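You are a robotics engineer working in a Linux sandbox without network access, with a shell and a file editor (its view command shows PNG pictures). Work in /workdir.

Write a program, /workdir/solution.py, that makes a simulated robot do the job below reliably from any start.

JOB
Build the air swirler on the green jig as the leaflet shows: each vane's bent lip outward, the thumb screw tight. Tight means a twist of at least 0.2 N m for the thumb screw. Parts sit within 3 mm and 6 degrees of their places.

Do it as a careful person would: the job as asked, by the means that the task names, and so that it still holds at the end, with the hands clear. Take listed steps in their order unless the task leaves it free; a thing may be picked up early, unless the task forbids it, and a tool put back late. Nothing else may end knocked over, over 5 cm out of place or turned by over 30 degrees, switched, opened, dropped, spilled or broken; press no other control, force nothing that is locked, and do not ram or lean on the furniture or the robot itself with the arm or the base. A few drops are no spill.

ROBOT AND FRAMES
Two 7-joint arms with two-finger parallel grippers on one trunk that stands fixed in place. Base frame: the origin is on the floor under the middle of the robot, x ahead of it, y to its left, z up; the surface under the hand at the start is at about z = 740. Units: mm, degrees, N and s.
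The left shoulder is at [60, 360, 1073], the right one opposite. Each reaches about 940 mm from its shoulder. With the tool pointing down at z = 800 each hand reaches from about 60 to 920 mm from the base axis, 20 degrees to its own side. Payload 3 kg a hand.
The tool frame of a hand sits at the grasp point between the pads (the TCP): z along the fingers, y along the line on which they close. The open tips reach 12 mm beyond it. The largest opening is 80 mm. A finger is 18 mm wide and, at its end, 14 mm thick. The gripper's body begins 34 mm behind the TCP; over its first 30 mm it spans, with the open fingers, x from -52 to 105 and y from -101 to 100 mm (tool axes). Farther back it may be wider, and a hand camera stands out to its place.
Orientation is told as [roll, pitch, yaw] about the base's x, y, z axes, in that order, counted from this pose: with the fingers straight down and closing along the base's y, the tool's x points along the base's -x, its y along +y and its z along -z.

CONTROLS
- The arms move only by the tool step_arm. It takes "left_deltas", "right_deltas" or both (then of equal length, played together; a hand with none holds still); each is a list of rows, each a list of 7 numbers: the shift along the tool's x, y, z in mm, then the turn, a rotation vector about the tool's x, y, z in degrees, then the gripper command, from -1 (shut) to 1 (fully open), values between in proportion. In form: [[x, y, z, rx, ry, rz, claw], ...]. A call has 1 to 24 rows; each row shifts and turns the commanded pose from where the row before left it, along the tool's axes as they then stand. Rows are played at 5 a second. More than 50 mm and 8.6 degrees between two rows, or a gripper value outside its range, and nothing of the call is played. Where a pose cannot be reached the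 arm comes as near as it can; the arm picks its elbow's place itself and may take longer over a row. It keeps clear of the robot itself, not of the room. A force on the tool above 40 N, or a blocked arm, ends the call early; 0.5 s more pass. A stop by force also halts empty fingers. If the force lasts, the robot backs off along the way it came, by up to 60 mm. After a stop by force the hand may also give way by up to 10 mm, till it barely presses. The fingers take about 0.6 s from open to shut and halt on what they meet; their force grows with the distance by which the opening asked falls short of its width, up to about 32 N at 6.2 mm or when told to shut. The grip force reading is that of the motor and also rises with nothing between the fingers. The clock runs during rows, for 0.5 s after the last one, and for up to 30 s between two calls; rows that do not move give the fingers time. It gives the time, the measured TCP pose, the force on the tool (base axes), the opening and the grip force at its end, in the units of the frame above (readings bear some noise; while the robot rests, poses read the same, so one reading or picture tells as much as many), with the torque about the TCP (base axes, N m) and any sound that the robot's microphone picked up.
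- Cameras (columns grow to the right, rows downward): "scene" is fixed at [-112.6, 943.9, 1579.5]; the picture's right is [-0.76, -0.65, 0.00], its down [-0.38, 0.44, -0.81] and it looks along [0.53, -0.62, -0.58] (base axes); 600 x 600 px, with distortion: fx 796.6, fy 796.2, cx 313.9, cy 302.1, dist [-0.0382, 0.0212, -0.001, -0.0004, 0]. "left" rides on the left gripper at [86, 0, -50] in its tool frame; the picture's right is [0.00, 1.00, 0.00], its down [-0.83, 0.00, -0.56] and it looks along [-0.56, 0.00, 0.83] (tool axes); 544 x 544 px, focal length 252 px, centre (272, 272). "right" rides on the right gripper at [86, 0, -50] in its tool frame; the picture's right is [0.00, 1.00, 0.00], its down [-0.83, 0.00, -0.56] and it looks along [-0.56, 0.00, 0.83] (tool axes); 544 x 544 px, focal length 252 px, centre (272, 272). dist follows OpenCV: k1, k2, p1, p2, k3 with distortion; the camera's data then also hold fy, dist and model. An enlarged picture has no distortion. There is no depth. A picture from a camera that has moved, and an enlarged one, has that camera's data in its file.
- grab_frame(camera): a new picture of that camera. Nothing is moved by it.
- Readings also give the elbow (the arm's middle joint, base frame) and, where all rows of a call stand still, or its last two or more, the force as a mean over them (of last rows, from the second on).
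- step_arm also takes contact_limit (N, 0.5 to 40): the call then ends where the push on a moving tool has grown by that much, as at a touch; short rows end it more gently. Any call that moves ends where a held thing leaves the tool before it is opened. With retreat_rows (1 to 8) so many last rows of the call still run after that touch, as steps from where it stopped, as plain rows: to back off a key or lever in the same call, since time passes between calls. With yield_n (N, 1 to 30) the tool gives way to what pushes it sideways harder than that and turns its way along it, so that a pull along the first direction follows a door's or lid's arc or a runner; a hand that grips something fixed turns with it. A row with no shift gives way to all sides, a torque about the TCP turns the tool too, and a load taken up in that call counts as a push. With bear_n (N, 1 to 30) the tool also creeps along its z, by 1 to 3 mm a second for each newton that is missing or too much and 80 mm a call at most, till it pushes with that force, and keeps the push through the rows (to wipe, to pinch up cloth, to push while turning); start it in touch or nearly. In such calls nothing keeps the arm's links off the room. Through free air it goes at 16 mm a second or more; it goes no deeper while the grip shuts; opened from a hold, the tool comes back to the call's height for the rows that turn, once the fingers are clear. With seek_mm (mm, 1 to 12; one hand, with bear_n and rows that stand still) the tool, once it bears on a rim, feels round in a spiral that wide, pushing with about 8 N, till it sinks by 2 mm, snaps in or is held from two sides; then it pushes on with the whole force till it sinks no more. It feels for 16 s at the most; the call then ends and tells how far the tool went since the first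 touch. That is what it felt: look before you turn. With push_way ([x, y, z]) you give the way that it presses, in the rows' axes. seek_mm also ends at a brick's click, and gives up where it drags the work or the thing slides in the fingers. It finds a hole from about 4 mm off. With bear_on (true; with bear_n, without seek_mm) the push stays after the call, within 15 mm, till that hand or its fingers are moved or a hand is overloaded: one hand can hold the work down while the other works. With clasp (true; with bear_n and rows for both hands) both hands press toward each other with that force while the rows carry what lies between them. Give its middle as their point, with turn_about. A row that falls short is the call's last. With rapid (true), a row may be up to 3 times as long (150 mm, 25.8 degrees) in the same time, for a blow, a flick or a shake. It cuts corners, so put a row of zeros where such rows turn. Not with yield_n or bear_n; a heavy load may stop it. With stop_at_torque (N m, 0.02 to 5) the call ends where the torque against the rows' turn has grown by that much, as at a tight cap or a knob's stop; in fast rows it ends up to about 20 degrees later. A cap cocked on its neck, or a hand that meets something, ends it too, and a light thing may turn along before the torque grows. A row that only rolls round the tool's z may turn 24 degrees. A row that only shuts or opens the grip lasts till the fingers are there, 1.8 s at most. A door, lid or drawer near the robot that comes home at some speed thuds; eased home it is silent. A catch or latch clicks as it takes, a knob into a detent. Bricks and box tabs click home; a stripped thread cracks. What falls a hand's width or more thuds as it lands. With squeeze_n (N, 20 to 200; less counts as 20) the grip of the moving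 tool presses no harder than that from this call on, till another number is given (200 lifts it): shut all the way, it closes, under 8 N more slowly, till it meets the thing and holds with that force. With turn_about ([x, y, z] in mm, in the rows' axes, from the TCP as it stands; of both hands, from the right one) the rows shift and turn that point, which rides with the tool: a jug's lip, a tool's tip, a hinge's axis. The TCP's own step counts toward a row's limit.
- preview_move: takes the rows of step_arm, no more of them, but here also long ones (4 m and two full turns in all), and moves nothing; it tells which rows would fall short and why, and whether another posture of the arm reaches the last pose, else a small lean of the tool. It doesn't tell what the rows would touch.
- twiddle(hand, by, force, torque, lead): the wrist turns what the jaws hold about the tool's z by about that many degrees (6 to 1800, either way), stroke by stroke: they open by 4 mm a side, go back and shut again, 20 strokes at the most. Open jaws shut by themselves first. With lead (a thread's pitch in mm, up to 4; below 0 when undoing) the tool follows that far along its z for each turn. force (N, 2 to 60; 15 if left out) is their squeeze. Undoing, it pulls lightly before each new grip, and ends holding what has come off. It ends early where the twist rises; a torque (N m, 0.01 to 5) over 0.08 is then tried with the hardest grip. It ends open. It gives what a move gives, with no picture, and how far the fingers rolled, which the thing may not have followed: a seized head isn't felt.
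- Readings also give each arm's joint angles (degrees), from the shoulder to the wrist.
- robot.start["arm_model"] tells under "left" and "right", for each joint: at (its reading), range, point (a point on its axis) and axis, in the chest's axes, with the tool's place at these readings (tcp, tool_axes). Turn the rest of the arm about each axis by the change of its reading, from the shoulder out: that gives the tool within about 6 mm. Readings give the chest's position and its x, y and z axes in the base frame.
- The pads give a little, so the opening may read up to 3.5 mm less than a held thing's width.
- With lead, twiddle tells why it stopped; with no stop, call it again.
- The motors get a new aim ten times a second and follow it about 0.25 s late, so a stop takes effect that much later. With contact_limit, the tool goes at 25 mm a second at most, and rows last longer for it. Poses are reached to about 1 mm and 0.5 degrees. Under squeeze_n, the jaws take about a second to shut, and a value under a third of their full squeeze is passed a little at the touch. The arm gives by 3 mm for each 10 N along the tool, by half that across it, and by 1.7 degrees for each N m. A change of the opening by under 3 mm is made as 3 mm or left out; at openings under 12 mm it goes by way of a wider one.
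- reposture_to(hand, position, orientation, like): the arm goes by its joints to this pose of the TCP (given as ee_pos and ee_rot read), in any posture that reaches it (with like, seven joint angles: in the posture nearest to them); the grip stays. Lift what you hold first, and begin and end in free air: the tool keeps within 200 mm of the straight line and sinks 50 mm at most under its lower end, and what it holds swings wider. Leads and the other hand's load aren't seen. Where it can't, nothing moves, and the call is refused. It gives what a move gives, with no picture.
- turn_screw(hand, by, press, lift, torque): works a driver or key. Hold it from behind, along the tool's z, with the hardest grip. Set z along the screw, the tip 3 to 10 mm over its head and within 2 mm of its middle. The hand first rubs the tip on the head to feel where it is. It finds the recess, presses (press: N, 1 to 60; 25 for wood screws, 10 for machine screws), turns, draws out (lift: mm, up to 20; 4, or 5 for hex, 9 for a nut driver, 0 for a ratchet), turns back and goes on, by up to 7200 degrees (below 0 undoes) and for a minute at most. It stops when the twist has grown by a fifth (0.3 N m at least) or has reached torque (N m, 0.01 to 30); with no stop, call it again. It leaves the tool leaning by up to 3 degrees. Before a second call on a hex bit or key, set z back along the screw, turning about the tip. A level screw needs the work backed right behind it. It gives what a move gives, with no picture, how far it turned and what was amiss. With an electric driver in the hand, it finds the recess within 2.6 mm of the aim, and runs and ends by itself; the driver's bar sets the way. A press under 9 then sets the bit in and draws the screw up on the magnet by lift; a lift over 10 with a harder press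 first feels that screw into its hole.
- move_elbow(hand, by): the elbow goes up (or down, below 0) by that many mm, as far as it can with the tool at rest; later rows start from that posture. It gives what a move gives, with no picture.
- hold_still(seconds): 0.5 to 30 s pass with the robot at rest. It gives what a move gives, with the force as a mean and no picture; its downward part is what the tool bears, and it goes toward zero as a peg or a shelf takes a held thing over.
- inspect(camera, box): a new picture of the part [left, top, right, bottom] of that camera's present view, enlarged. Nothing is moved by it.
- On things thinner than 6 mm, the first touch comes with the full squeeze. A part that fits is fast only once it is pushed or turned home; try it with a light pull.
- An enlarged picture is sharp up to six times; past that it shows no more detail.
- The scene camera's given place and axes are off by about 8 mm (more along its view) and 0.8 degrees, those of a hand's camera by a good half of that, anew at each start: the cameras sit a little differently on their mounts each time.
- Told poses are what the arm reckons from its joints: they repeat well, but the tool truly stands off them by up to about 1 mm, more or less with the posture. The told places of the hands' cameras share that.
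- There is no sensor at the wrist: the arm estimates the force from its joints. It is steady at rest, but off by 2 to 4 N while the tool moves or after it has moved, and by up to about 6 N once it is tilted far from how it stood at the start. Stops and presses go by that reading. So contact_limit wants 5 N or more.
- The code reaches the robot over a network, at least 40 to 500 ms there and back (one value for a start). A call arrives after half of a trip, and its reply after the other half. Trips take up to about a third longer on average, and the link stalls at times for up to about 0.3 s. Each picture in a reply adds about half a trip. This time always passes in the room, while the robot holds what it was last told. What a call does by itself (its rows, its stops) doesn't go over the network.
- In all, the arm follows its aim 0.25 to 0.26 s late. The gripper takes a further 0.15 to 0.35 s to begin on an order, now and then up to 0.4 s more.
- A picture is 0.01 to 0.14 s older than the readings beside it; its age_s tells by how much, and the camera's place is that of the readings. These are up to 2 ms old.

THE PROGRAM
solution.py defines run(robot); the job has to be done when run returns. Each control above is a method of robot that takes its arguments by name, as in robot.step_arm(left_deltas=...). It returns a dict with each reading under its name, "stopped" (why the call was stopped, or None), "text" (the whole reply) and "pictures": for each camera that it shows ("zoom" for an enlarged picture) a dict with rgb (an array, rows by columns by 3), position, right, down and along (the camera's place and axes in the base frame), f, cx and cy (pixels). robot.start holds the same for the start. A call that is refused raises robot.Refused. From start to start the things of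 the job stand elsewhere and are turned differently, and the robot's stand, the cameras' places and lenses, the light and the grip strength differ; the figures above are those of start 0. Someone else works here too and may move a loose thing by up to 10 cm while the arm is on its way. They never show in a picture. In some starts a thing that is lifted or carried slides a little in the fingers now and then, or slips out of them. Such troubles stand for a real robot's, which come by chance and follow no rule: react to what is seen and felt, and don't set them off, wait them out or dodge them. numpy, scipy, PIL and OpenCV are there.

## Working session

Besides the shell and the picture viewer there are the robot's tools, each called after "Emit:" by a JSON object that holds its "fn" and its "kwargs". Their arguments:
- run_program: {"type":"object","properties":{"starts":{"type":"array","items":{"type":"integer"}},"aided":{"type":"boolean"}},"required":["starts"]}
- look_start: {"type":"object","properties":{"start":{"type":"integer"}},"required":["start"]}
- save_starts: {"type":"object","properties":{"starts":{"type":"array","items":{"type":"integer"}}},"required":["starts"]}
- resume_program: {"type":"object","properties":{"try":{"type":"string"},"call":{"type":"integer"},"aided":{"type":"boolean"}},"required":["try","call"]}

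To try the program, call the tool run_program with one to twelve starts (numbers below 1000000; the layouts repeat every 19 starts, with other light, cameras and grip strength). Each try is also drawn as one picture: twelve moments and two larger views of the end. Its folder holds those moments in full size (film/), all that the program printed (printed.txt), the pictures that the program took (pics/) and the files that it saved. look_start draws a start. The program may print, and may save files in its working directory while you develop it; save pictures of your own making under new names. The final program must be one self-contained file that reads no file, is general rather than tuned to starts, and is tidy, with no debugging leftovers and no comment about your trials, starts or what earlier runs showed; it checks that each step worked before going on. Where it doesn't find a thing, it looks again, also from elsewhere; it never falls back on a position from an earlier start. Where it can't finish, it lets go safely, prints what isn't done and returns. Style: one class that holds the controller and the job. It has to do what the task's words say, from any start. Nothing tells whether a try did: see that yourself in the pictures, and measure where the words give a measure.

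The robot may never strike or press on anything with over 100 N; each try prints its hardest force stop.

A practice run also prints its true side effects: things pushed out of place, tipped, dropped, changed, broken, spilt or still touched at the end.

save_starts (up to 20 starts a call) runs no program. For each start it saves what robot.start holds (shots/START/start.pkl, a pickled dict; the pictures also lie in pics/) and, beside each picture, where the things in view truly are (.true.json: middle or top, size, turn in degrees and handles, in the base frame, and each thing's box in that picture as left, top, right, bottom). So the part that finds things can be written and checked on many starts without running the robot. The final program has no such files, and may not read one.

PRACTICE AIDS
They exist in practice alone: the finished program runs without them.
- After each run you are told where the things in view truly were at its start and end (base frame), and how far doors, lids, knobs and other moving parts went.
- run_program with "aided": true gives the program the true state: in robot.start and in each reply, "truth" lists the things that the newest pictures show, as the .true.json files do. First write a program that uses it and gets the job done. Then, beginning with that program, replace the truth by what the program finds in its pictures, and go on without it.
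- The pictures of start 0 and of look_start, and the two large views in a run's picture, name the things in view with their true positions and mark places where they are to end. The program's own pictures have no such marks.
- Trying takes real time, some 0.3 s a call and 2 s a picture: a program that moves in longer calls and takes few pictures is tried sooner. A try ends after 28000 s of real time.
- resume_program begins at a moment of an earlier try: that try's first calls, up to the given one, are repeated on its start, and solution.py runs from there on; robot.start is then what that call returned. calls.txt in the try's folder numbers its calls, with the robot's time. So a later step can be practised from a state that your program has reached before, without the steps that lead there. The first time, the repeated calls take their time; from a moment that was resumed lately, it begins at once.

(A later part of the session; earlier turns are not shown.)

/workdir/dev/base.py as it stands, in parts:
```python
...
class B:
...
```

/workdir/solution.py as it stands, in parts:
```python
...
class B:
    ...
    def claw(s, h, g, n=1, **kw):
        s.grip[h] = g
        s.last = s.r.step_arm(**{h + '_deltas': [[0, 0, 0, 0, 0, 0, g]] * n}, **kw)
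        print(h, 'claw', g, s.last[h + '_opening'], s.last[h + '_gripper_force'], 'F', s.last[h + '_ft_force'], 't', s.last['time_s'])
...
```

View /tmp/b.png

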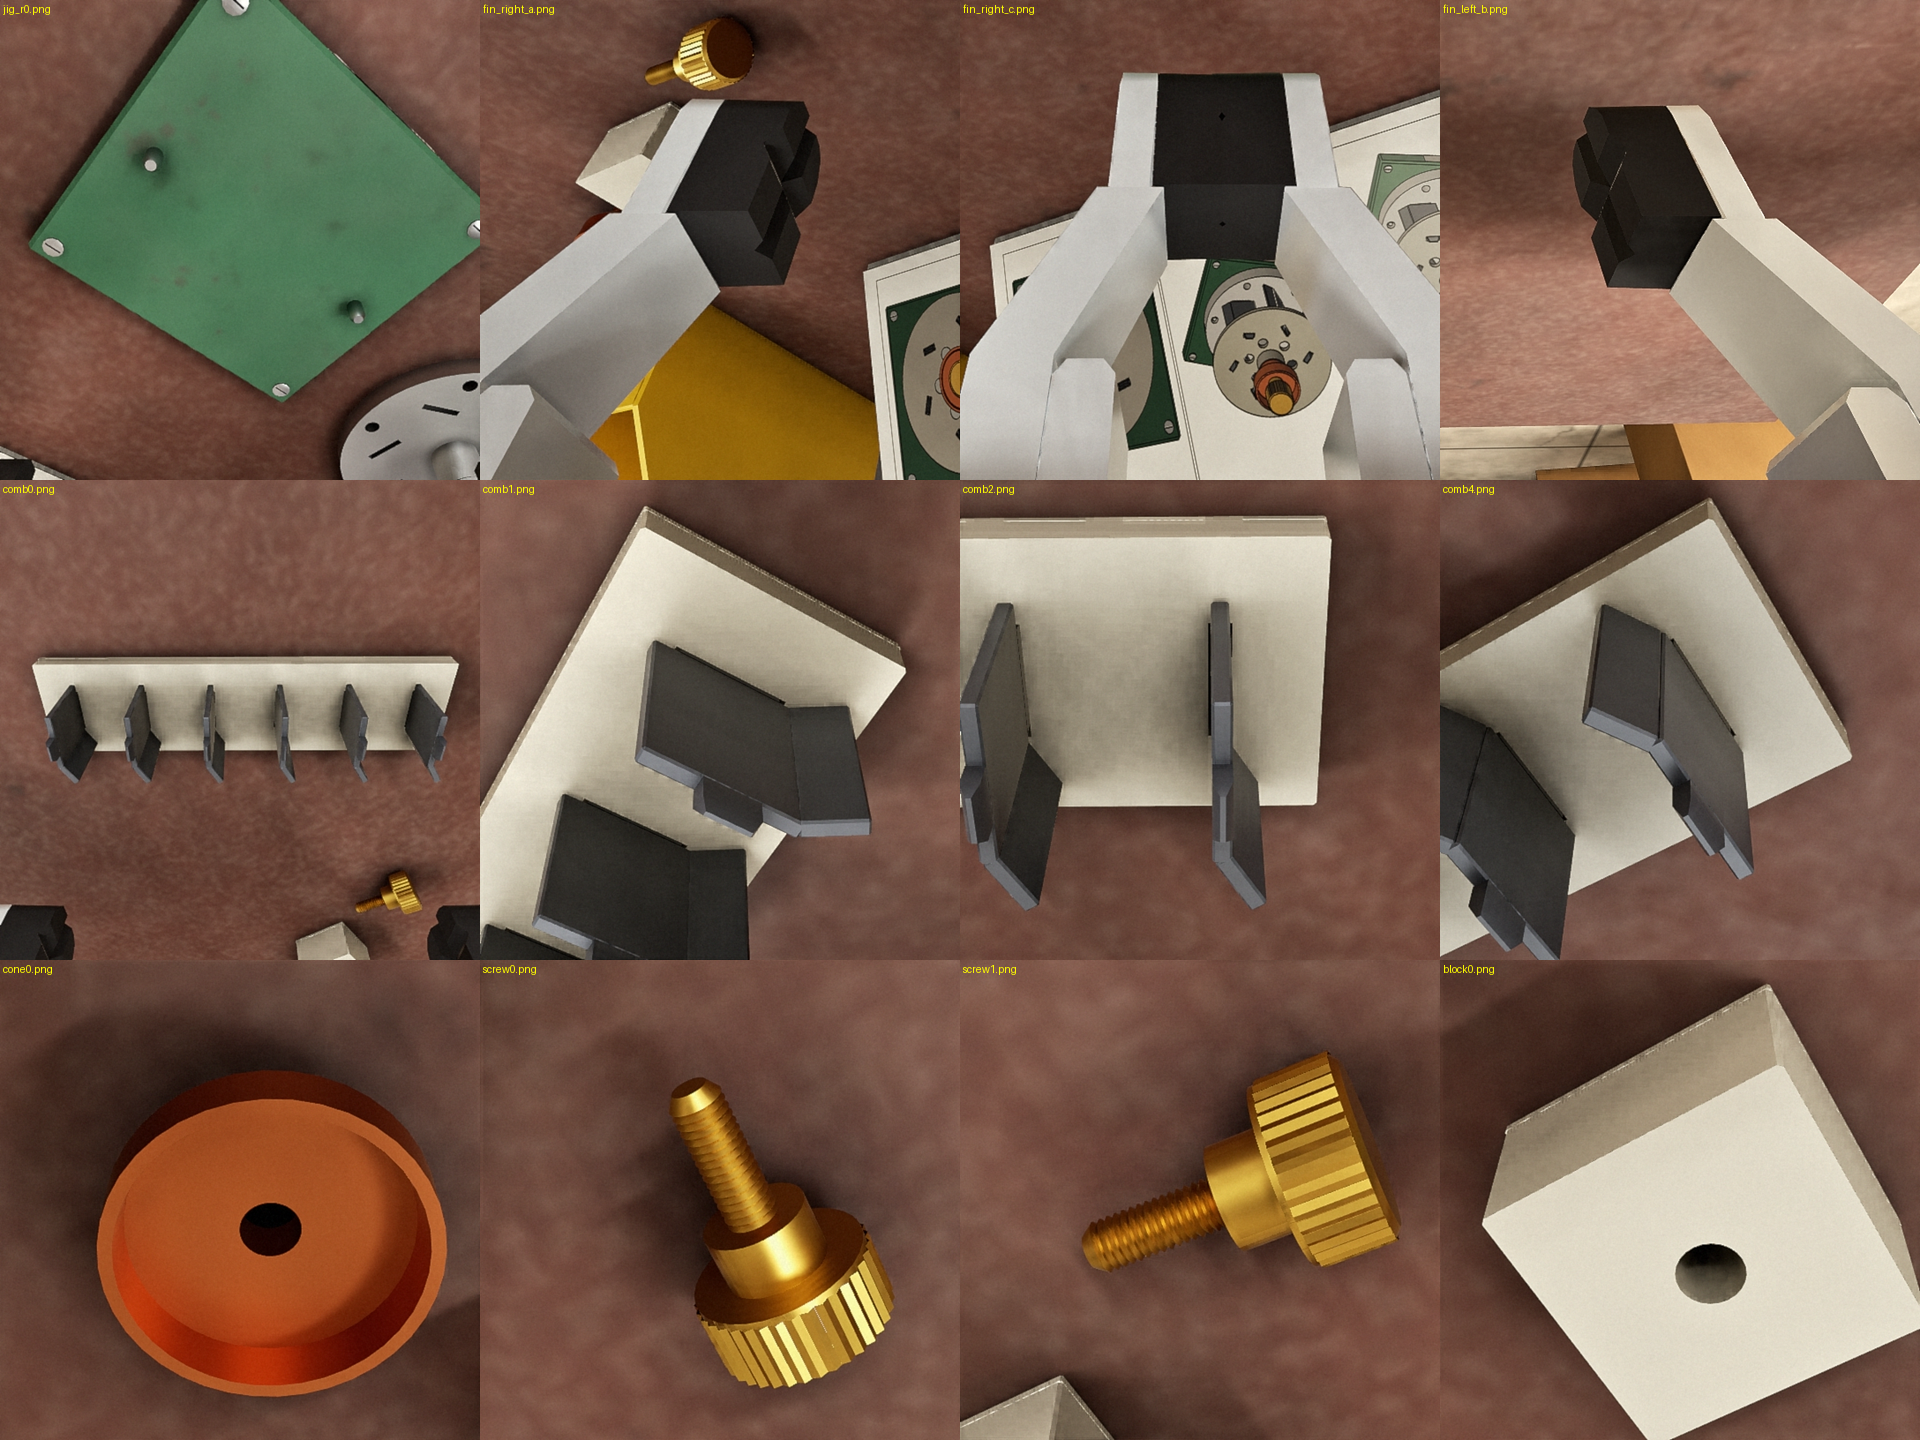

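```bash
cd /workdir; mkdir -p src; cat > src/00_head.py <<'E'
"""Builds the air swirler on the green jig: back plate, six vanes, shroud plate, flame cone, thumb screw.

Poses are 4 x 4 matrices in the base frame; lengths are in mm and angles in degrees.
"""
import itertools
import math
from types import SimpleNamespace

import cv2
import numpy as np
from scipy import ndimage
from scipy.spatial.transform import Rotation

HANDS = ("left", "right")
inv = np.linalg.inv
norm = np.linalg.norm


def shift(x=0.0, y=0.0, z=0.0):
    pose = np.eye(4)
    pose[:3, 3] = x, y, z
    return pose


def turn(x=0.0, y=0.0, z=0.0):
    """The pose that turns by a rotation vector."""
    pose = np.eye(4)
    pose[:3, :3] = cv2.Rodrigues(np.radians([float(x), float(y), float(z)]))[0]
    return pose


def frame(x_axis, y_axis, z_axis, origin):
    pose = np.eye(4)
    pose[:3] = np.column_stack([x_axis, y_axis, z_axis, origin])
    return pose


def placed(pose, points):
    return np.asarray(points, float) @ pose[:3, :3].T + pose[:3, 3]


def unit(vectors):
    vectors = np.asarray(vectors, float)
    return vectors / np.maximum(norm(vectors, axis=-1, keepdims=True), 1e-9)


def rotation_vector(pose):
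    return Rotation.from_matrix(pose[:3, :3]).as_rotvec(degrees=True)


def heading(pose):
    return math.degrees(math.atan2(pose[1, 0], pose[0, 0]))


def lean(pose):
    return math.degrees(math.acos(min(1.0, abs(pose[2, 2]))))


def wrapped(angle, period=360.0):
    return (angle + period / 2) % period - period / 2


DOWN = turn(y=180)
MOUNT = frame([0, 1, 0], [-0.8265, 0, -0.5629], [-0.5629, 0, 0.8265], [86, 0, -50.2])
E
cat > src/20_motion.py <<'E'
class SwirlerJob:
    """The controller of both arms and the job that they do."""

    def __init__(self, robot):
        self.robot = robot
        self.reading = dict(robot.start)
        self.claw = {hand: 1.0 for hand in HANDS}
        self.aim = {hand: self.tool(hand) for hand in HANDS}
        self.arm = {hand: self.read_arm_model(hand) for hand in HANDS}
        self.mount = {hand: MOUNT for hand in HANDS}

    # ---------------------------------------------------------------- kinematics

    def read_arm_model(self, hand):
        model = self.robot.start["arm_model"][hand]
        chest = frame(*self.robot.start["chest axes"], self.robot.start["chest position"])
        return SimpleNamespace(
            at=np.array(model["at"]), limits=np.array(model["range"]), points=placed(chest, model["point"]),
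            axes=unit(np.array(model["axis"]) @ chest[:3, :3].T),
            tool=chest @ frame(*unit(model["tool_axes"]), model["tcp"]),
            side=1.0 if hand == "left" else -1.0)

    def forward(self, hand, joints):
        """The tool's pose at these joint angles, and its Jacobian per degree."""
        arm = self.arm[hand]
        rot, offset = np.eye(3), np.zeros(3)
        axes, points = np.empty((7, 3)), np.empty((7, 3))
        for i, angle in enumerate(np.radians(joints - arm.at)):
            axes[i], points[i] = rot @ arm.axes[i], rot @ arm.points[i] + offset
            rot = rot @ cv2.Rodrigues(arm.axes[i] * angle)[0]
            offset = points[i] - rot @ arm.points[i]
        pose = frame(*rot.T, offset) @ arm.tool
        return pose, np.vstack([np.radians(np.cross(axes, pose[:3, 3] - points).T), axes.T])

    def posture(self, hand, pose):
        """The elbow-up joint angles for a pose and the mm of reach left over; no angles if it is out of reach."""
        arm = self.arm[hand]
        wrist = placed(pose, [0, 0, -207]) - arm.points[0]
        spare = 719 - math.hypot(norm(wrist[:2]) - 88, wrist[2])
        if spare < -25:
            return None, spare
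        azimuth = math.degrees(math.atan2(wrist[1], wrist[0]))
        joints = np.array([-arm.side * azimuth, 35, 0, 90, 0, 55, arm.side * (heading(pose @ DOWN) - azimuth)])
        free = [0, 1, 3, 4, 5, 6]
        for _ in range(25):
            now, jacobian = self.forward(hand, joints)
            error = np.r_[pose[:3, 3] - now[:3, 3], np.degrees(cv2.Rodrigues(pose[:3, :3] @ now[:3, :3].T)[0][:, 0])]
            if norm(error) < 0.3:
                break
            step = np.linalg.lstsq(jacobian[:, free], error, rcond=1e-4)[0]
            joints[free] += step * min(1.0, 25 / np.abs(step).max())
            joints[3] = max(joints[3], 28.0)
        else:
            return None, min(spare, -1.0)
        middle = arm.limits[6].mean()
        joints[6] = middle + wrapped(joints[6] - middle)
        spare = 719.3 - math.sqrt(326.6 ** 2 + 392.8 ** 2 + 2 * 326.6 * 392.8 * math.cos(math.radians(joints[3] - 26.8)))
        inside = (joints > arm.limits[:, 0] + 6) & (joints < arm.limits[:, 1] - 6)
        return (joints if inside.all() else None), spare

    def reaches(self, hand, pose, spare=3.0):
        joints, left_over = self.posture(hand, pose)
        return joints is not None and left_over >= spare

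    # ---------------------------------------------------------------- controls

    def call(self, control, **arguments):
        reply = getattr(self.robot, control)(**arguments)
        if "time_s" in reply:
            self.reading = reply
        return reply

    def tool(self, hand):
        pose = shift(*self.reading[hand + "_ee_pos"])
        pose[:3, :3] = Rotation.from_euler("xyz", self.reading[hand + "_ee_rot"], degrees=True).as_matrix()
        return pose @ DOWN

    def opening(self, hand):
        return self.reading[hand + "_opening"]

    def force(self, hand):
        return np.array(self.reading.get(hand + "_mean force", self.reading[hand + "_ft_force"]))

    def path(self, hand, start, goal, stride, swing):
        """Poses along the straight line, with the wrist rolling the way that its joint range allows."""
        axis = np.cross(start[:3, 2], goal[:3, 2])
        tilt = unit(axis) * math.degrees(math.atan2(norm(axis), start[:3, 2] @ goal[:3, 2]))
        roll = heading(inv(turn(*tilt) @ start) @ goal)
        if abs(roll) > 15:
            first, last = self.posture(hand, start)[0], self.posture(hand, goal)[0]
            if last is not None:
                side, wrist = self.arm[hand].side, self.reading[hand + "_joint angles"][6]
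                if first is not None and abs(wrapped(first[6] - wrist)) > 60:
                    wrist = first[6]
                roll += 360 * round((side * (wrist - last[6]) - roll) / 360)
        way = goal[:3, 3] - start[:3, 3]
        count = max(1, math.ceil(max(norm(way) / stride, math.hypot(norm(tilt), roll) * 1.05 / swing)))
        poses = []
        for share in np.arange(1, count + 1) / count:
            pose = turn(*(tilt * share)) @ start @ turn(z=roll * share)
            pose[:3, 3] = start[:3, 3] + way * share
            poses.append(pose)
        return poses

    def play(self, hand, poses, **options):
        """Plays the poses as rows; False if the call was stopped or fell short."""
        rows, last = [], self.aim[hand]
        for pose in poses:
            step = inv(last) @ pose
            rows.append([*map(float, step[:3, 3]), *map(float, rotation_vector(step)), self.claw[hand]])
            last = pose
        for i in range(0, len(rows), 24):
            reply = self.call("step_arm", **{hand + "_deltas": rows[i:i + 24]}, **options)
            if reply["stopped"] or "out of reach" in reply["text"]:
                self.aim[hand] = self.tool(hand)
                return False
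        self.aim[hand] = last
        return True

    def move(self, hand, *goals, stride=45.0, swing=8.0, rest=2, **options):
        poses, start = [], self.aim[hand]
        for goal in goals:
            poses += self.path(hand, start, goal, stride, swing)
            start = goal
        return self.play(hand, poses + [start] * rest, **options)

    def set_opening(self, hand, opening, rest=1, **options):
        self.claw[hand] = float(np.clip(opening / 40 - 1, -1, 1))
        return self.play(hand, [self.aim[hand]] * (1 + rest), **options)

    # ---------------------------------------------------------------- pictures

    def as_view(self, picture, hand):
        told = frame(picture["right"], picture["down"], picture["along"], picture["position"])
        told[:3, :3] = Rotation.from_matrix(told[:3, :3]).as_matrix()
        tool = told @ inv(MOUNT)
        return SimpleNamespace(
            rgb=np.asarray(picture["rgb"]), f=picture["f"], centre=np.array([picture["cx"], picture["cy"]]) - 0.5,
            hand=hand, tool=tool, camera=tool @ self.mount[hand], opening=self.opening(hand), cache={})

    def snap(self, hand):
        return self.as_view(self.call("grab_frame", camera=hand)["pictures"][hand], hand)

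    def zoom(self, hand, points):
        """An enlarged picture that just holds these points."""
        lens = self.robot.start["pictures"][hand]
        local = placed(inv(self.tool(hand) @ self.mount[hand]), points)
        pixels = local[:, :2] / np.maximum(local[:, 2:], 10) * lens["f"] + [lens["cx"], lens["cy"]]
        size = lens["rgb"].shape[0]
        low, high = np.clip(pixels.min(0), 0, size), np.clip(pixels.max(0), 0, size)
        side = int(np.clip((high - low).max() + 8, size / 6, size - 2))
        corner = np.clip(np.round((low + high - side) / 2), 0, size - side).astype(int).tolist()
        reply = self.call("inspect", camera=hand, box=[*corner, corner[0] + side, corner[1] + side])
        return self.as_view(reply["pictures"]["zoom"], hand)
E
cat > dev/collect.py <<'E'
import pickle
def run(robot):
    j = SwirlerJob(robot)
    log=open('log.txt','w')
    T={t['name']:t for t in robot.start['truth']}
    J={502:(636,23),594:(821,105),815:(748,45),687:(658,119),651:(598,12),625:(656,73),531:(642,1)}[int(T['back plate']['centre'][0])]
    J=[*J,750]
    def save(v,name):
        v.cache={}; pickle.dump((vars(v),{k:x for k,x in j.reading.items() if k!='pictures'}),open(name+'.pkl','wb')); cv2.imwrite(name+'.png',v.rgb[...,::-1])
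    def ball(X,r): return np.array(X)+r*np.array([[np.cos(a),np.sin(a),z] for a in np.arange(0,6.28,0.4) for z in (0,)])
    def go(h,P):
        q,sp=j.posture(h,P)
        if q is None: print('skip',file=log); return False
        ok=j.move(h,P)
        print(h,ok,np.round(q),j.reading[h+'_joint angles'],round(sp),np.round((j.tool(h)-P)[:3,3],1),np.round((j.forward(h,np.array(j.reading[h+'_joint angles']))[0]-j.tool(h))[:3,3],1),file=log)
        return ok
    def look(h,X,dist,yaw,r,name,pitch=0,top=0):
        P=turn(z=yaw)@turn(y=pitch)@DOWN
        P[:3,3]=np.array(X)-P[:3,:3]@(np.array([86,0,-50])+dist*np.array([-0.5,0,0.866]))
        if go(h,P): save(j.zoom(h,np.r_[ball(X,r),[np.array(X)+[0,0,top]]]),name)
    def fingers(h):
        for o in (80,3):
            j.set_opening(h,o)
            for s in ((-1,1) if o>10 else (0,)):
                pts=[[x,y,z] for x in (-9,9) for y in ((s*38,s*62) if s else (-20,20)) for z in (-14,14)]
                save(j.zoom(h,placed(j.tool(h),pts)),f'fin_{h}_{s}')
        j.set_opening(h,80)
    go('right',shift(420,-480,1000)@DOWN)
    h='left'
    for i,y in enumerate((60,-30,-120,-210)): look(h,J,240,y,102,f'jig_l{i}')
    look(h,J,240,-30,102,f'jig_l4',pitch=20)
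    fingers(h)
    X=[*T['back plate']['centre'][:2],748]
    for i,y in enumerate((-190,-100,-10,70)): look(h,X,230,y,70,f'back{i}',top=62)
    look(h,X,230,0,70,'back4',pitch=-25,top=62)
    X=[*T['shroud plate']['centre'][:2],744]
    for i,y in enumerate((60,-30,-120)): look(h,X,190,y,70,f'shroud{i}')
    go('left',shift(420,480,1000)@DOWN)
    h='right'
    for i,y in enumerate((-30,60,150,220)): look(h,J,240,y,102,f'jig_r{i}')
    fingers(h)
    c=T['vane comb']; X=np.array([*c['centre'][:2],765]); a=c['yaw']+90
    e=np.array([np.cos(np.radians(c['yaw'])),np.sin(np.radians(c['yaw'])),0])
    look(h,X,240,a+180,120,f'comb0')
    look(h,X+90*e,190,a+140,38,f'comb1',top=32)
    look(h,X+90*e,200,a+90,38,f'comb2',pitch=-20,top=32)
    look(h,X+90*e,190,a+30,38,f'comb3',top=32)
    look(h,X,240,a,120,f'comb4')
    look(h,X-90*e,190,a-40,38,f'comb5',top=32)
    for n,k in (('flame cone','cone'),('thumb screw','screw'),('screw block','block')):
        if n in T:
            for i,y in enumerate((-30,70)): look(h,T[n]['centre'],190,y,36,f'{k}{i}',pitch=-25*(1-i))
E
cat src/00_head.py src/20_motion.py dev/collect.py > solution.py; python3 - <<'E'
import pickle,sys,time
sys.path.insert(0,'/workdir')
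from solution import *
class R: start=pickle.load(open('/workdir/shots/0/start.pkl','rb'))
j=SwirlerJob(R)
for h,P in (('right',shift(640,20,850)@DOWN),('right',shift(723.5,74.9,850.8)@DOWN),('right',shift(734,82,850.8)@DOWN),('left',shift(678.3,140.6,1032.6)@DOWN),('right',shift(479.2, -110.1, 780.3)@turn(z=25)@DOWN),('left',shift(499.6, 130.8, 950.0)@turn(z=-90)@turn(y=-35)@DOWN),('right',shift(910,-128,760)@turn(z=20)@turn(y=-45)@DOWN),('left',shift(400,300,800)@turn(z=-200)@DOWN)):
    t=time.time(); q,s=j.posture(h,P); print(h,None if q is None else q.round(1),round(s,1),round(time.time()-t,4))
print(j.forward('right',np.array([31.2, 78.0, 8.4, 24.5, -8.4, 77.7, 34.7]))[0].round(3))
E
```

```text
right [33.2 40.7  0.  92.4 -0.  47.  33.2] 113.4 0.0009
right [33.3 64.2  0.  49.5 -0.  66.4 33.2] 13.8 0.0006
right [33.3 73.2  0.  33.  -0.  73.8 33.3] 0.9 0.0009
left [19.5 20.5  0.  96.4 -0.  63.1 19.5] 127.4 0.0004
right [ 30.8  24.1   0.  138.1  -0.   17.8   5.8] 309.8 0.0007
left [ 2.130e+01 -1.000e-01  0.000e+00  1.415e+02  5.690e+01  3.960e+01
 -1.143e+02] 327.4 0.0007
right [ 16.6  84.5   0.   43.7  19.5   7.2 -21.7] 7.7 0.001
left [  10.     7.3    0.   164.7   -0.     8.  -190. ] 453.4 0.0008
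[[-1.00000e+00 -1.00000e-03  1.00000e-03  7.34457e+02]
 [-1.00000e-03  1.00000e+00  1.00000e-03  8.32120e+01]
 [-1.00000e-03  1.00000e-03 -1.00000e+00  8.50184e+02]
 [ 0.00000e+00  0.00000e+00  0.00000e+00  1.00000e+00]]
```

Emit:
{"fn": "run_program", "kwargs": {"starts": [0,1,5,8,11], "aided": true}}

```text
start 0: the program ran to its end; ended at 116 s after 69 calls; force stops 0; side effects: none; picture: runs/007_start0/film.png
truly, at the start (base frame, mm): back plate middle [502.0, 135.0, 773.0], turned 143.0 degrees; swirl vane middle [482.0, -109.0, 769.0], turned 25.0 degrees; swirl vane middle [497.0, -141.0, 769.0], turned 25.0 degrees; swirl vane middle [513.0, -174.0, 769.0], turned 25.0 degrees; swirl vane middle [528.0, -206.0, 769.0], turned 25.0 degrees; swirl vane middle [543.0, -239.0, 769.0], turned 25.0 degrees; swirl vane middle [559.0, -271.0, 769.0], turned 25.0 degrees; shroud plate middle [577.0, 441.0, 747.0], turned 116.0 degrees; flame cone middle [773.0, -108.0, 750.0], turned -2.0 degrees; thumb screw middle [793.0, 106.0, 754.0], turned -111.0 degrees; swirler leaflet middle [941.0, 87.0, 873.0], turned -86.0 degrees; vane comb middle [518.0, -194.0, 745.0], turned -65.0 degrees; screw block middle [720.0, -250.0, 754.0], turned -90.0 degrees
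truly, at the end (base frame, mm): back plate middle [502.0, 135.0, 773.0], turned 143.0 degrees; swirl vane middle [482.0, -109.0, 769.0], turned 25.0 degrees; swirl vane middle [497.0, -141.0, 769.0], turned 25.0 degrees; swirl vane middle [513.0, -174.0, 769.0], turned 25.0 degrees; swirl vane middle [528.0, -206.0, 769.0], turned 25.0 degrees; swirl vane middle [543.0, -239.0, 769.0], turned 25.0 degrees; swirl vane middle [559.0, -271.0, 769.0], turned 25.0 degrees; shroud plate middle [577.0, 441.0, 747.0], turned 116.0 degrees; flame cone middle [773.0, -108.0, 750.0], turned -2.0 degrees; thumb screw middle [793.0, 106.0, 754.0], turned -111.0 degrees; screw block middle [720.0, -250.0, 754.0], turned -90.0 degrees; vane comb middle [518.0, -194.0, 745.0], turned -65.0 degrees; parts bin middle [940.0, -450.0, 800.0], turned -94.0 degrees; swirler leaflet middle [941.0, 87.0, 873.0], turned -86.0 degrees

start 1: the program ran to its end; ended at 135 s after 71 calls; force stops 0; side effects: none; picture: runs/007_start1/film.png
truly, at the start (base frame, mm): back plate middle [687.0, 299.0, 773.0], turned -76.0 degrees; swirl vane middle [548.0, -4.0, 769.0], turned -36.0 degrees; swirl vane middle [527.0, -33.0, 769.0], turned -36.0 degrees; swirl vane middle [506.0, -62.0, 769.0], turned -36.0 degrees; swirl vane middle [485.0, -91.0, 769.0], turned -36.0 degrees; swirl vane middle [464.0, -121.0, 769.0], turned -36.0 degrees; swirl vane middle [443.0, -150.0, 769.0], turned -36.0 degrees; shroud plate middle [702.0, 492.0, 747.0], turned -121.0 degrees; flame cone middle [761.0, -223.0, 750.0], turned 27.0 degrees; thumb screw middle [676.0, -84.0, 754.0], turned -96.0 degrees; screw block middle [720.0, -150.0, 754.0], turned -90.0 degrees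; vane comb middle [491.0, -77.0, 745.0], turned -126.0 degrees
truly, at the end (base frame, mm): back plate middle [687.0, 299.0, 773.0], turned -76.0 degrees; swirl vane middle [548.0, -4.0, 769.0], turned -36.0 degrees; swirl vane middle [527.0, -33.0, 769.0], turned -36.0 degrees; swirl vane middle [506.0, -62.0, 769.0], turned -36.0 degrees; swirl vane middle [485.0, -91.0, 769.0], turned -36.0 degrees; swirl vane middle [464.0, -121.0, 769.0], turned -36.0 degrees; swirl vane middle [443.0, -150.0, 769.0], turned -36.0 degrees; shroud plate middle [702.0, 492.0, 747.0], turned -121.0 degrees; flame cone middle [761.0, -223.0, 750.0], turned 27.0 degrees; thumb screw middle [676.0, -84.0, 754.0], turned -96.0 degrees; screw block middle [720.0, -150.0, 754.0], turned -90.0 degrees; vane comb middle [491.0, -77.0, 745.0], turned -126.0 degrees; parts bin middle [940.0, -350.0, 800.0], turned -94.0 degrees; swirler leaflet middle [957.0, 64.0, 873.0], turned -89.0 degrees

start 5: the program ran to its end; ended at 113 s after 71 calls; force stops 0; side effects: none; picture: runs/007_start5/film.png
truly, at the start (base frame, mm): back plate middle [651.0, 219.0, 773.0], turned 165.0 degrees; swirl vane middle [592.0, -103.0, 769.0], turned 0.0 degrees; swirl vane middle [592.0, -139.0, 769.0], turned 0.0 degrees; swirl vane middle [592.0, -175.0, 769.0], turned 0.0 degrees; swirl vane middle [592.0, -211.0, 769.0], turned 0.0 degrees; swirl vane middle [592.0, -247.0, 769.0], turned 0.0 degrees; swirl vane middle [592.0, -283.0, 769.0], turned 0.0 degrees; shroud plate middle [592.0, 454.0, 747.0], turned 116.0 degrees; flame cone middle [430.0, 19.0, 750.0], turned -26.0 degrees; thumb screw middle [768.0, -294.0, 754.0], turned 139.0 degrees; vane comb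 middle [588.0, -196.0, 745.0], turned -90.0 degrees; screw block middle [670.0, -250.0, 754.0], turned -90.0 degrees; swirler leaflet middle [922.0, 48.0, 873.0], turned -92.0 degrees
truly, at the end (base frame, mm): back plate middle [651.0, 219.0, 773.0], turned 165.0 degrees; swirl vane middle [592.0, -103.0, 769.0], turned 0.0 degrees; swirl vane middle [592.0, -139.0, 769.0], turned 0.0 degrees; swirl vane middle [592.0, -175.0, 769.0], turned 0.0 degrees; swirl vane middle [592.0, -211.0, 769.0], turned 0.0 degrees; swirl vane middle [592.0, -247.0, 769.0], turned 0.0 degrees; swirl vane middle [592.0, -283.0, 769.0], turned 0.0 degrees; shroud plate middle [592.0, 454.0, 747.0], turned 116.0 degrees; flame cone middle [430.0, 19.0, 750.0], turned -26.0 degrees; thumb screw middle [768.0, -294.0, 754.0], turned 139.0 degrees; screw block middle [670.0, -250.0, 754.0], turned -90.0 degrees; vane comb middle [588.0, -196.0, 745.0], turned -90.0 degrees; parts bin middle [890.0, -450.0, 800.0], turned -94.0 degrees; swirler leaflet middle [922.0, 48.0, 873.0], turned -92.0 degrees

start 8: the program ran to its end; ended at 146 s after 71 calls; force stops 0; side effects: none; picture: runs/007_start8/film.png
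truly, at the start (base frame, mm): back plate middle [625.0, 297.0, 773.0], turned -23.0 degrees; swirl vane middle [547.0, -88.0, 769.0], turned -35.0 degrees; swirl vane middle [526.0, -117.0, 769.0], turned -35.0 degrees; swirl vane middle [505.0, -147.0, 769.0], turned -35.0 degrees; swirl vane middle [484.0, -176.0, 769.0], turned -35.0 degrees; swirl vane middle [463.0, -206.0, 769.0], turned -35.0 degrees; swirl vane middle [443.0, -235.0, 769.0], turned -35.0 degrees; shroud plate middle [630.0, 548.0, 747.0], turned -51.0 degrees; flame cone middle [539.0, 57.0, 750.0], turned 8.0 degrees; thumb screw middle [675.0, -51.0, 754.0], turned -50.0 degrees; vane comb middle [490.0, -162.0, 745.0], turned -125.0 degrees; screw block middle [720.0, -200.0, 754.0], turned -90.0 degrees; swirler leaflet middle [908.0, 58.0, 873.0], turned -93.0 degrees
truly, at the end (base frame, mm): back plate middle [625.0, 297.0, 773.0], turned -23.0 degrees; swirl vane middle [547.0, -88.0, 769.0], turned -35.0 degrees; swirl vane middle [526.0, -117.0, 769.0], turned -35.0 degrees; swirl vane middle [505.0, -147.0, 769.0], turned -35.0 degrees; swirl vane middle [484.0, -176.0, 769.0], turned -35.0 degrees; swirl vane middle [463.0, -206.0, 769.0], turned -35.0 degrees; swirl vane middle [443.0, -235.0, 769.0], turned -35.0 degrees; shroud plate middle [630.0, 548.0, 747.0], turned -51.0 degrees; flame cone middle [539.0, 57.0, 750.0], turned 8.0 degrees; thumb screw middle [675.0, -51.0, 754.0], turned -50.0 degrees; screw block middle [720.0, -200.0, 754.0], turned -90.0 degrees; vane comb middle [490.0, -162.0, 745.0], turned -125.0 degrees; parts bin middle [940.0, -400.0, 800.0], turned -94.0 degrees; swirler leaflet middle [908.0, 58.0, 873.0], turned -93.0 degrees

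start 11: the program ran to its end; ended at 124 s after 71 calls; force stops 0; side effects: none; picture: runs/007_start11/film.png
truly, at the start (base frame, mm): back plate middle [531.0, 173.0, 773.0], turned -122.0 degrees; swirl vane middle [638.0, -142.0, 769.0], turned -7.0 degrees; swirl vane middle [634.0, -177.0, 769.0], turned -7.0 degrees; swirl vane middle [629.0, -213.0, 769.0], turned -7.0 degrees; swirl vane middle [625.0, -249.0, 769.0], turned -7.0 degrees; swirl vane middle [621.0, -285.0, 769.0], turned -7.0 degrees; swirl vane middle [617.0, -320.0, 769.0], turned -7.0 degrees; shroud plate middle [503.0, 416.0, 747.0], turned -177.0 degrees; flame cone middle [886.0, -250.0, 750.0], turned 16.0 degrees; thumb screw middle [548.0, -89.0, 754.0], turned -172.0 degrees; vane comb middle [623.0, -233.0, 745.0], turned -97.0 degrees; swirler leaflet middle [924.0, 82.0, 873.0], turned -81.0 degrees; screw block middle [720.0, -250.0, 754.0], turned -90.0 degrees
truly, at the end (base frame, mm): back plate middle [531.0, 173.0, 773.0], turned -122.0 degrees; swirl vane middle [638.0, -142.0, 769.0], turned -7.0 degrees; swirl vane middle [634.0, -177.0, 769.0], turned -7.0 degrees; swirl vane middle [629.0, -213.0, 769.0], turned -7.0 degrees; swirl vane middle [625.0, -249.0, 769.0], turned -7.0 degrees; swirl vane middle [621.0, -285.0, 769.0], turned -7.0 degrees; swirl vane middle [617.0, -320.0, 769.0], turned -7.0 degrees; shroud plate middle [503.0, 416.0, 747.0], turned -177.0 degrees; flame cone middle [886.0, -250.0, 750.0], turned 16.0 degrees; thumb screw middle [548.0, -89.0, 754.0], turned -172.0 degrees; screw block middle [720.0, -250.0, 754.0], turned -90.0 degrees; vane comb middle [623.0, -233.0, 745.0], turned -97.0 degrees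; parts bin middle [940.0, -450.0, 800.0], turned -94.0 degrees; swirler leaflet middle [924.0, 82.0, 873.0], turned -81.0 degrees
```

```bash
cd /workdir; cat runs/007_start0/log.txt | cut -c1-150; grep -c skip runs/007*/log.txt;  grep -c False runs/007*/log.txt
```

```text
right True [-18. -24.   0. 155.  -0.  49. -18.] [-7.4, -24.5, -11.3, 154.8, -6.1, 49.4, -13.6] 398 [-0.1  0.5 -0.1] [-0.3 -0.3 -0.2]
left True [33. 31.  0. 99. -0. 50. 93.] [34.7, 31.3, -1.6, 99.1, 0.9, 49.7, 92.7] 137 [-0.2 -0.1 -0.3] [-0.1 -0.  -0.6]
left True [ 30.  26.   0. 108.  -0.  46.   0.] [18.0, 26.3, 13.2, 108.2, -8.0, 46.2, 5.5] 172 [ 0.4  0.1 -0. ] [0.  0.5 0.3]
left True [ 27.  31.   0.  99.  -0.  50. -93.] [3.8, 34.3, 27.1, 98.9, -19.3, 51.2, -81.1] 137 [ 0.   0.2 -0.4] [0.1 0.2 0. ]
left True [  30.   37.    0.   90.   -0.   54. -180.] [-1.7, 45.2, 41.0, 88.0, -32.9, 59.4, -161.8] 105 [ 0.3  0.7 -0.3] [0.5 0.5 0.3]
left True [30. 49.  0. 65.  0. 86.  0.] [24.6, 49.8, 9.1, 64.5, -6.5, 86.3, 3.3] 39 [0.2 0.1 0.5] [ 0.4  0.4 -0.2]
left True [  26.   11.    0.  133.   -0.   36. -164.] [-14.0, 14.9, 39.4, 132.2, -15.6, 37.4, -152.9] 282 [-0.1  0.7 -0.2] [-0.3  0.3 -0.1]
left True [ 24.   7.   0. 140.  -0.  34. -76.] [-5.8, 7.4, 28.9, 139.8, -6.5, 33.7, -71.8] 317 [-0.3  0.9  0.1] [-0.1 -0.  -0.2]
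left True [ 28.   4.   0. 143.  -0.  33.  18.] [3.6, 4.1, 24.1, 143.7, -3.4, 32.5, 20.4] 337 [-0.2 -0.  -0.2] [-0.7  0.5 -0.3]
left True [ 30.   8.   0. 137.  -0.  34. 100.] [12.0, 8.6, 17.9, 137.4, -4.8, 34.5, 103.9] 306 [-0.3  0.1  0.1] [-0.2  0.8 -0.6]
left True [ 26.   1.   0. 155. -83.  11. 107.] [13.9, 1.3, 12.2, 154.7, -83.7, 11.1, 107.6] 398 [0.  0.4 0.1] [-0.4 -0.6  0.2]
left True [ -8.  16.   0. 134.  -0.  30.  52.] [-16.2, 15.6, 7.6, 134.3, -4.1, 30.3, 54.8] 289 [-1.2  0.7 -0.3] [-0.5  0.2 -0. ]
left True [-10.  15.   0. 134.  -0.  30. -40.] [-30.3, 16.4, 19.8, 134.2, -11.0, 30.8, -31.6] 291 [-0.9  0.   0.1] [ 0.2  0.5 -0. ]
left True [ -10.   17.    0.  132.   -0.   31. -130.] [-46.5, 20.9, 35.4, 131.2, -21.7, 33.4, -114.3] 278 [-0.6  0.   0.7] [-0.5 -0.1 -0.1]
left True [-18. -24.   0. 155.  -0.  49. -18.] [-52.2, -28.9, 34.5, 154.5, 20.5, 51.6, -34.2] 398 [-1.2 -0.2 -0.9] [-0.1 -0.4 -0.3]
right True [36. 33.  0. 97. -0. 51. 66.] [24.3, 33.5, 13.9, 96.5, -9.7, 51.3, 72.0] 128 [-0.3  0.1  0.2] [-0.8  0.5 -0.3]
right True [ 32.  30.   0. 101.  -0.  49. -28.] [7.5, 33.4, 28.2, 100.6, -19.8, 50.6, -15.7] 144 [0.  0.3 0.3] [ 0.5 -0.4  0.3]
right True [  31.   38.    0.   88.   -0.   54. -119.] [-0.8, 46.7, 41.8, 86.2, -33.9, 60.3, -100.9] 98 [ 0.3 -0.1 -0. ] [-0.6 -0.3 -1. ]
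right True [  34.   41.    0.   82.   -0.   57. -186.] [-1.0, 54.3, 50.3, 79.4, -43.1, 66.2, -165.4] 80 [0.2 0.  0.1] [ 0.3 -0.6  0.3]
right True [  20.    8.    0.  133.   -0.   39. -185.] [-49.5, 23.8, 70.1, 131.1, -32.6, 45.1, -161.7] 282 [ 0.1 -0.3 -0.4] [-0.5  0.3  0.1]
right True [   9.   12.    0.  135.   -0.   33. -156.] [-48.1, 22.0, 55.8, 133.8, -30.9, 37.5, -134.1] 295 [-0.3 -0.   0.4] [ 0.   0.4 -0.1]
right True [  -1.   17.    0.  126.   24.   48. -134.] [-53.9, 28.3, 53.4, 126.9, -6.3, 45.1, -112.3] 251 [0.3 0.1 0.6] [ 0.1 -0.3 -0.3]
right True [  9.  10.   0. 138.  -0.  32. -46.] [-29.0, 12.7, 36.6, 137.8, -14.2, 32.6, -35.9] 310 [0.5 0.  0.4] [ 0.1 -1.2  0.1]
right True [ 20.  -2.   0. 146.  -0.  36.  -5.] [-22.4, -2.4, 42.1, 145.7, 3.0, 36.0, -7.5] 349 [ 0.2 -0.1 -0.2] [ 0.4 -0.3  0.1]
right True [ 31.   8.   0. 141.  -0.  31.  46.] [-10.9, 10.9, 40.8, 140.6, -13.7, 31.9, 56.0] 325 [0.7 0.2 0.5] [0.4 0.  0.3]
right True [ 25.  41.   0.  95. -38.  34.  85.] [11.8, 42.7, 15.9, 93.8, -51.5, 40.2, 91.5] 124 [ 0.7 -0.6  0.4] [ 0.5 -0.9  0.8]
right True [ 19.  50.   0.  73.  -0.  57. -51.] [-8.1, 59.2, 41.8, 70.8, -39.4, 64.0, -33.5] 57 [ 0.7 -0.8  0.4] [-0.   0.1 -0.1]
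skip
skip
right True [ 12.  28.   0. 119. -50.  22.  87.] [0.1, 28.5, 12.9, 117.8, -59.2, 26.0, 92.8] 218 [ 0.2 -0.3 -0.2] [ 0.5 -0.3  0.4]
right True [  9.  34.   0. 100.  -0.  45. -61.] [-28.5, 44.3, 43.5, 98.9, -37.7, 52.1, -39.0] 142 [-0.1 -0.2 -0.3] [-0.4  0.3 -0.5]
runs/007_start0/log.txt:2
runs/007_start1/log.txt:1
runs/007_start11/log.txt:1
runs/007_start5/log.txt:1
runs/007_start8/log.txt:1
runs/007_start0/log.txt:0
runs/007_start1/log.txt:0
runs/007_start11/log.txt:0
runs/007_start5/log.txt:0
runs/007_start8/log.txt:0
```

```bash
cd /workdir; cat > dev/util.py <<'E'
import pickle, sys, json, glob, re
sys.path.insert(0,'/workdir')
exec(open('/workdir/src/00_head.py').read())
def load(path):
    d,r=pickle.load(open(path if path.endswith('.pkl') else path+'.pkl','rb')); v=SimpleNamespace(**d); v.read=r; v.name=path; v.cache={}; return v
def proj(v,X):
    l=placed(inv(v.camera),X); return l[...,:2]/l[...,2:]*v.f+v.centre
def ortho(v,c,z,half,res):
    g=np.arange(-half,half,res)+res/2
    X=np.stack(np.broadcast_arrays(c[0]+g[None,:],c[1]-g[:,None],float(z)),-1)
    p=proj(v,X).astype('f4'); return cv2.remap(v.rgb,p[...,0],p[...,1],cv2.INTER_LINEAR),X
def truth(s):
    th={}
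    for f in glob.glob(f'/workdir/shots/{s%19}/pics/*.true.json'):
        for t in json.load(open(f))['things']: th[t['name']]=t
    return th
def tile(ims,cols,out,size=None):
    if size: ims=[cv2.resize(i,(size,int(size*i.shape[0]/i.shape[1])),interpolation=cv2.INTER_AREA if size<i.shape[1] else cv2.INTER_CUBIC) for i in ims]
    h=max(i.shape[0] for i in ims); w=max(i.shape[1] for i in ims)
    o=np.zeros((h*((len(ims)+cols-1)//cols),w*cols,3),'u1')
    for k,i in enumerate(ims): o[h*(k//cols):h*(k//cols)+i.shape[0],w*(k%cols):w*(k%cols)+i.shape[1]]=i
    cv2.imwrite(out,o[...,::-1])
E
cat > dev/g1.py <<'E'
from util import *
T=truth(0); ims=[]
for n,key,z in (('back2','back plate',748),('back0','back plate',748),('shroud1','shroud plate',744),('shroud2','shroud plate',744)):
    v=load(f'/workdir/runs/007_start0/{n}'); o,X=ortho(v,T[key]['centre'],z,75,0.3); ims.append(o)
    g=o.astype(float).mean(2); thr=(np.percentile(g,80)+np.percentile(g,20))/2
    m=ndimage.binary_fill_holes(g>thr); l,k=ndimage.label(m); m=l==l[250,200]
    c=X[m].mean(0); print(n,c.round(1),'r',np.sqrt(m.sum()*.09/np.pi), 'yaw',T[key]['yaw'])
    l,k=ndimage.label(m&(g<thr)); B=[]
    for i in range(1,k+1):
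        P=X[l==i][:,:2]
        if len(P)<150: continue
        w,e=np.linalg.eigh(np.cov(P.T)); B.append((P.mean(0),w,e))
    c=np.mean([b[0] for b in B if b[1][1]<b[1][0]*1.6 and norm(b[0]-c[:2])>45],0) if 'back' in n else c[:2]
    for p,w,e in B:
        d=p-c; a=np.degrees(np.arctan2(d[1],d[0]))
        print('  r %.2f ang %.1f  dims %.2f %.2f (circle d %.2f) dir %.1f'%(norm(d),(a-T[key]['yaw'])%60,*np.sqrt(12*w),4*np.sqrt(w.mean()),(np.degrees(np.arctan2(e[1,1],e[0,1]))-a)%180))
for n in ('jig_l0','jig_l1'):
    v=load(f'/workdir/runs/007_start0/{n}'); o,X=ortho(v,(636,23),750,100,0.4); ims.append(o)
tile(ims,3,'/tmp/a.png')
E
cd dev; python3 g1.py
```

```text
back2 [506.3 135.1 748. ] r 71.30276081130272 yaw 143.0
  r 61.96 ang 6.5  dims 7.42 7.54 (circle d 8.64) dir 71.3
  r 47.84 ang 25.9  dims 3.82 22.77 (circle d 18.85) dir 44.0
  r 67.74 ang 2.7  dims 7.54 7.59 (circle d 8.74) dir 18.5
  r 40.72 ang 25.4  dims 3.90 22.82 (circle d 18.90) dir 44.7
  r 55.61 ang 3.7  dims 7.51 7.56 (circle d 8.70) dir 134.9
  r 50.90 ang 18.7  dims 3.18 22.39 (circle d 18.46) dir 53.3
  r 28.35 ang 28.4  dims 22.34 29.21 (circle d 30.02) dir 90.8
  r 42.28 ang 27.5  dims 11.14 13.53 (circle d 14.31) dir 90.6
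  r 49.76 ang 11.9  dims 3.52 22.98 (circle d 18.98) dir 57.7
  r 67.42 ang 56.5  dims 7.60 7.66 (circle d 8.81) dir 38.3
  r 55.37 ang 56.6  dims 7.55 7.58 (circle d 8.74) dir 75.4
  r 42.96 ang 9.1  dims 3.77 22.64 (circle d 18.74) dir 60.7
  r 61.40 ang 53.3  dims 7.58 7.63 (circle d 8.78) dir 87.4
back0 [498.9 136.3 748. ] r 71.07136291146965 yaw 143.0
  r 61.37 ang 53.3  dims 7.33 7.43 (circle d 8.52) dir 179.9
  r 44.70 ang 12.2  dims 3.61 20.26 (circle d 16.80) dir 61.9
  r 55.13 ang 56.5  dims 7.69 7.76 (circle d 8.92) dir 69.8
  r 49.56 ang 11.6  dims 3.85 22.63 (circle d 18.74) dir 58.5
  r 67.24 ang 56.7  dims 7.42 7.51 (circle d 8.62) dir 164.3
  r 25.33 ang 27.0  dims 25.14 29.00 (circle d 31.34) dir 172.5
  r 42.34 ang 28.0  dims 11.49 13.74 (circle d 14.63) dir 69.6
  r 8.50 ang 27.8  dims 15.28 27.41 (circle d 25.62) dir 176.7
  r 51.64 ang 19.1  dims 3.93 22.99 (circle d 19.04) dir 50.7
  r 40.58 ang 25.6  dims 3.85 22.84 (circle d 18.91) dir 44.3
  r 55.28 ang 3.7  dims 7.35 7.56 (circle d 8.61) dir 78.2
  r 67.53 ang 2.7  dims 7.57 7.68 (circle d 8.80) dir 124.3
  r 47.31 ang 25.2  dims 3.52 22.82 (circle d 18.85) dir 42.9
  r 61.77 ang 6.5  dims 7.57 7.60 (circle d 8.76) dir 14.5
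shroud1 [579.4 441.3 744. ] r 70.80684917797682 yaw 116.0
  r 44.63 ang 19.0  dims 5.46 13.94 (circle d 12.22) dir 51.9
  r 44.83 ang 18.8  dims 5.57 14.07 (circle d 12.36) dir 51.9
  r 26.31 ang 3.0  dims 10.15 10.24 (circle d 11.77) dir 30.9
  r 26.09 ang 3.1  dims 10.14 10.17 (circle d 11.73) dir 42.2
  r 44.51 ang 18.8  dims 5.48 13.97 (circle d 12.26) dir 52.1
  r 14.20 ang 35.7  dims 3.51 14.78 (circle d 12.40) dir 91.8
  r 6.41 ang 33.0  dims 18.93 20.22 (circle d 22.62) dir 106.7
  r 26.32 ang 2.3  dims 10.27 10.33 (circle d 11.89) dir 166.9
  r 27.07 ang 3.3  dims 7.91 10.77 (circle d 10.91) dir 100.0
  r 13.91 ang 15.2  dims 3.69 6.37 (circle d 6.01) dir 101.0
  r 44.68 ang 18.4  dims 5.68 14.14 (circle d 12.44) dir 52.4
  r 26.09 ang 2.2  dims 10.22 10.24 (circle d 11.82) dir 61.2
  r 26.87 ang 2.1  dims 8.26 10.67 (circle d 11.02) dir 78.6
  r 44.57 ang 18.7  dims 5.50 13.98 (circle d 12.27) dir 51.8
  r 44.54 ang 18.5  dims 5.52 14.04 (circle d 12.32) dir 52.3
shroud2 [577.3 441.  744. ] r 70.7400599864963 yaw 116.0
  r 44.74 ang 18.4  dims 5.57 14.04 (circle d 12.33) dir 52.3
  r 44.48 ang 18.3  dims 5.52 14.00 (circle d 12.29) dir 52.5
  r 26.04 ang 2.0  dims 10.21 10.31 (circle d 11.85) dir 4.7
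  r 18.51 ang 48.8  dims 17.50 26.98 (circle d 26.26) dir 53.1
  r 44.84 ang 18.8  dims 5.98 14.38 (circle d 12.72) dir 52.2
  r 25.87 ang 2.3  dims 10.12 10.18 (circle d 11.72) dir 80.5
  r 6.68 ang 3.1  dims 19.53 20.63 (circle d 23.19) dir 142.4
  r 26.32 ang 3.2  dims 10.38 10.48 (circle d 12.04) dir 138.7
  r 44.32 ang 18.6  dims 5.39 13.79 (circle d 12.09) dir 52.1
  r 26.01 ang 3.3  dims 10.10 10.19 (circle d 11.71) dir 11.6
  r 27.41 ang 2.9  dims 6.83 10.60 (circle d 10.29) dir 88.7
  r 44.63 ang 19.2  dims 5.46 13.95 (circle d 12.23) dir 51.9
  r 44.36 ang 18.9  dims 5.15 13.71 (circle d 11.95) dir 51.6
```

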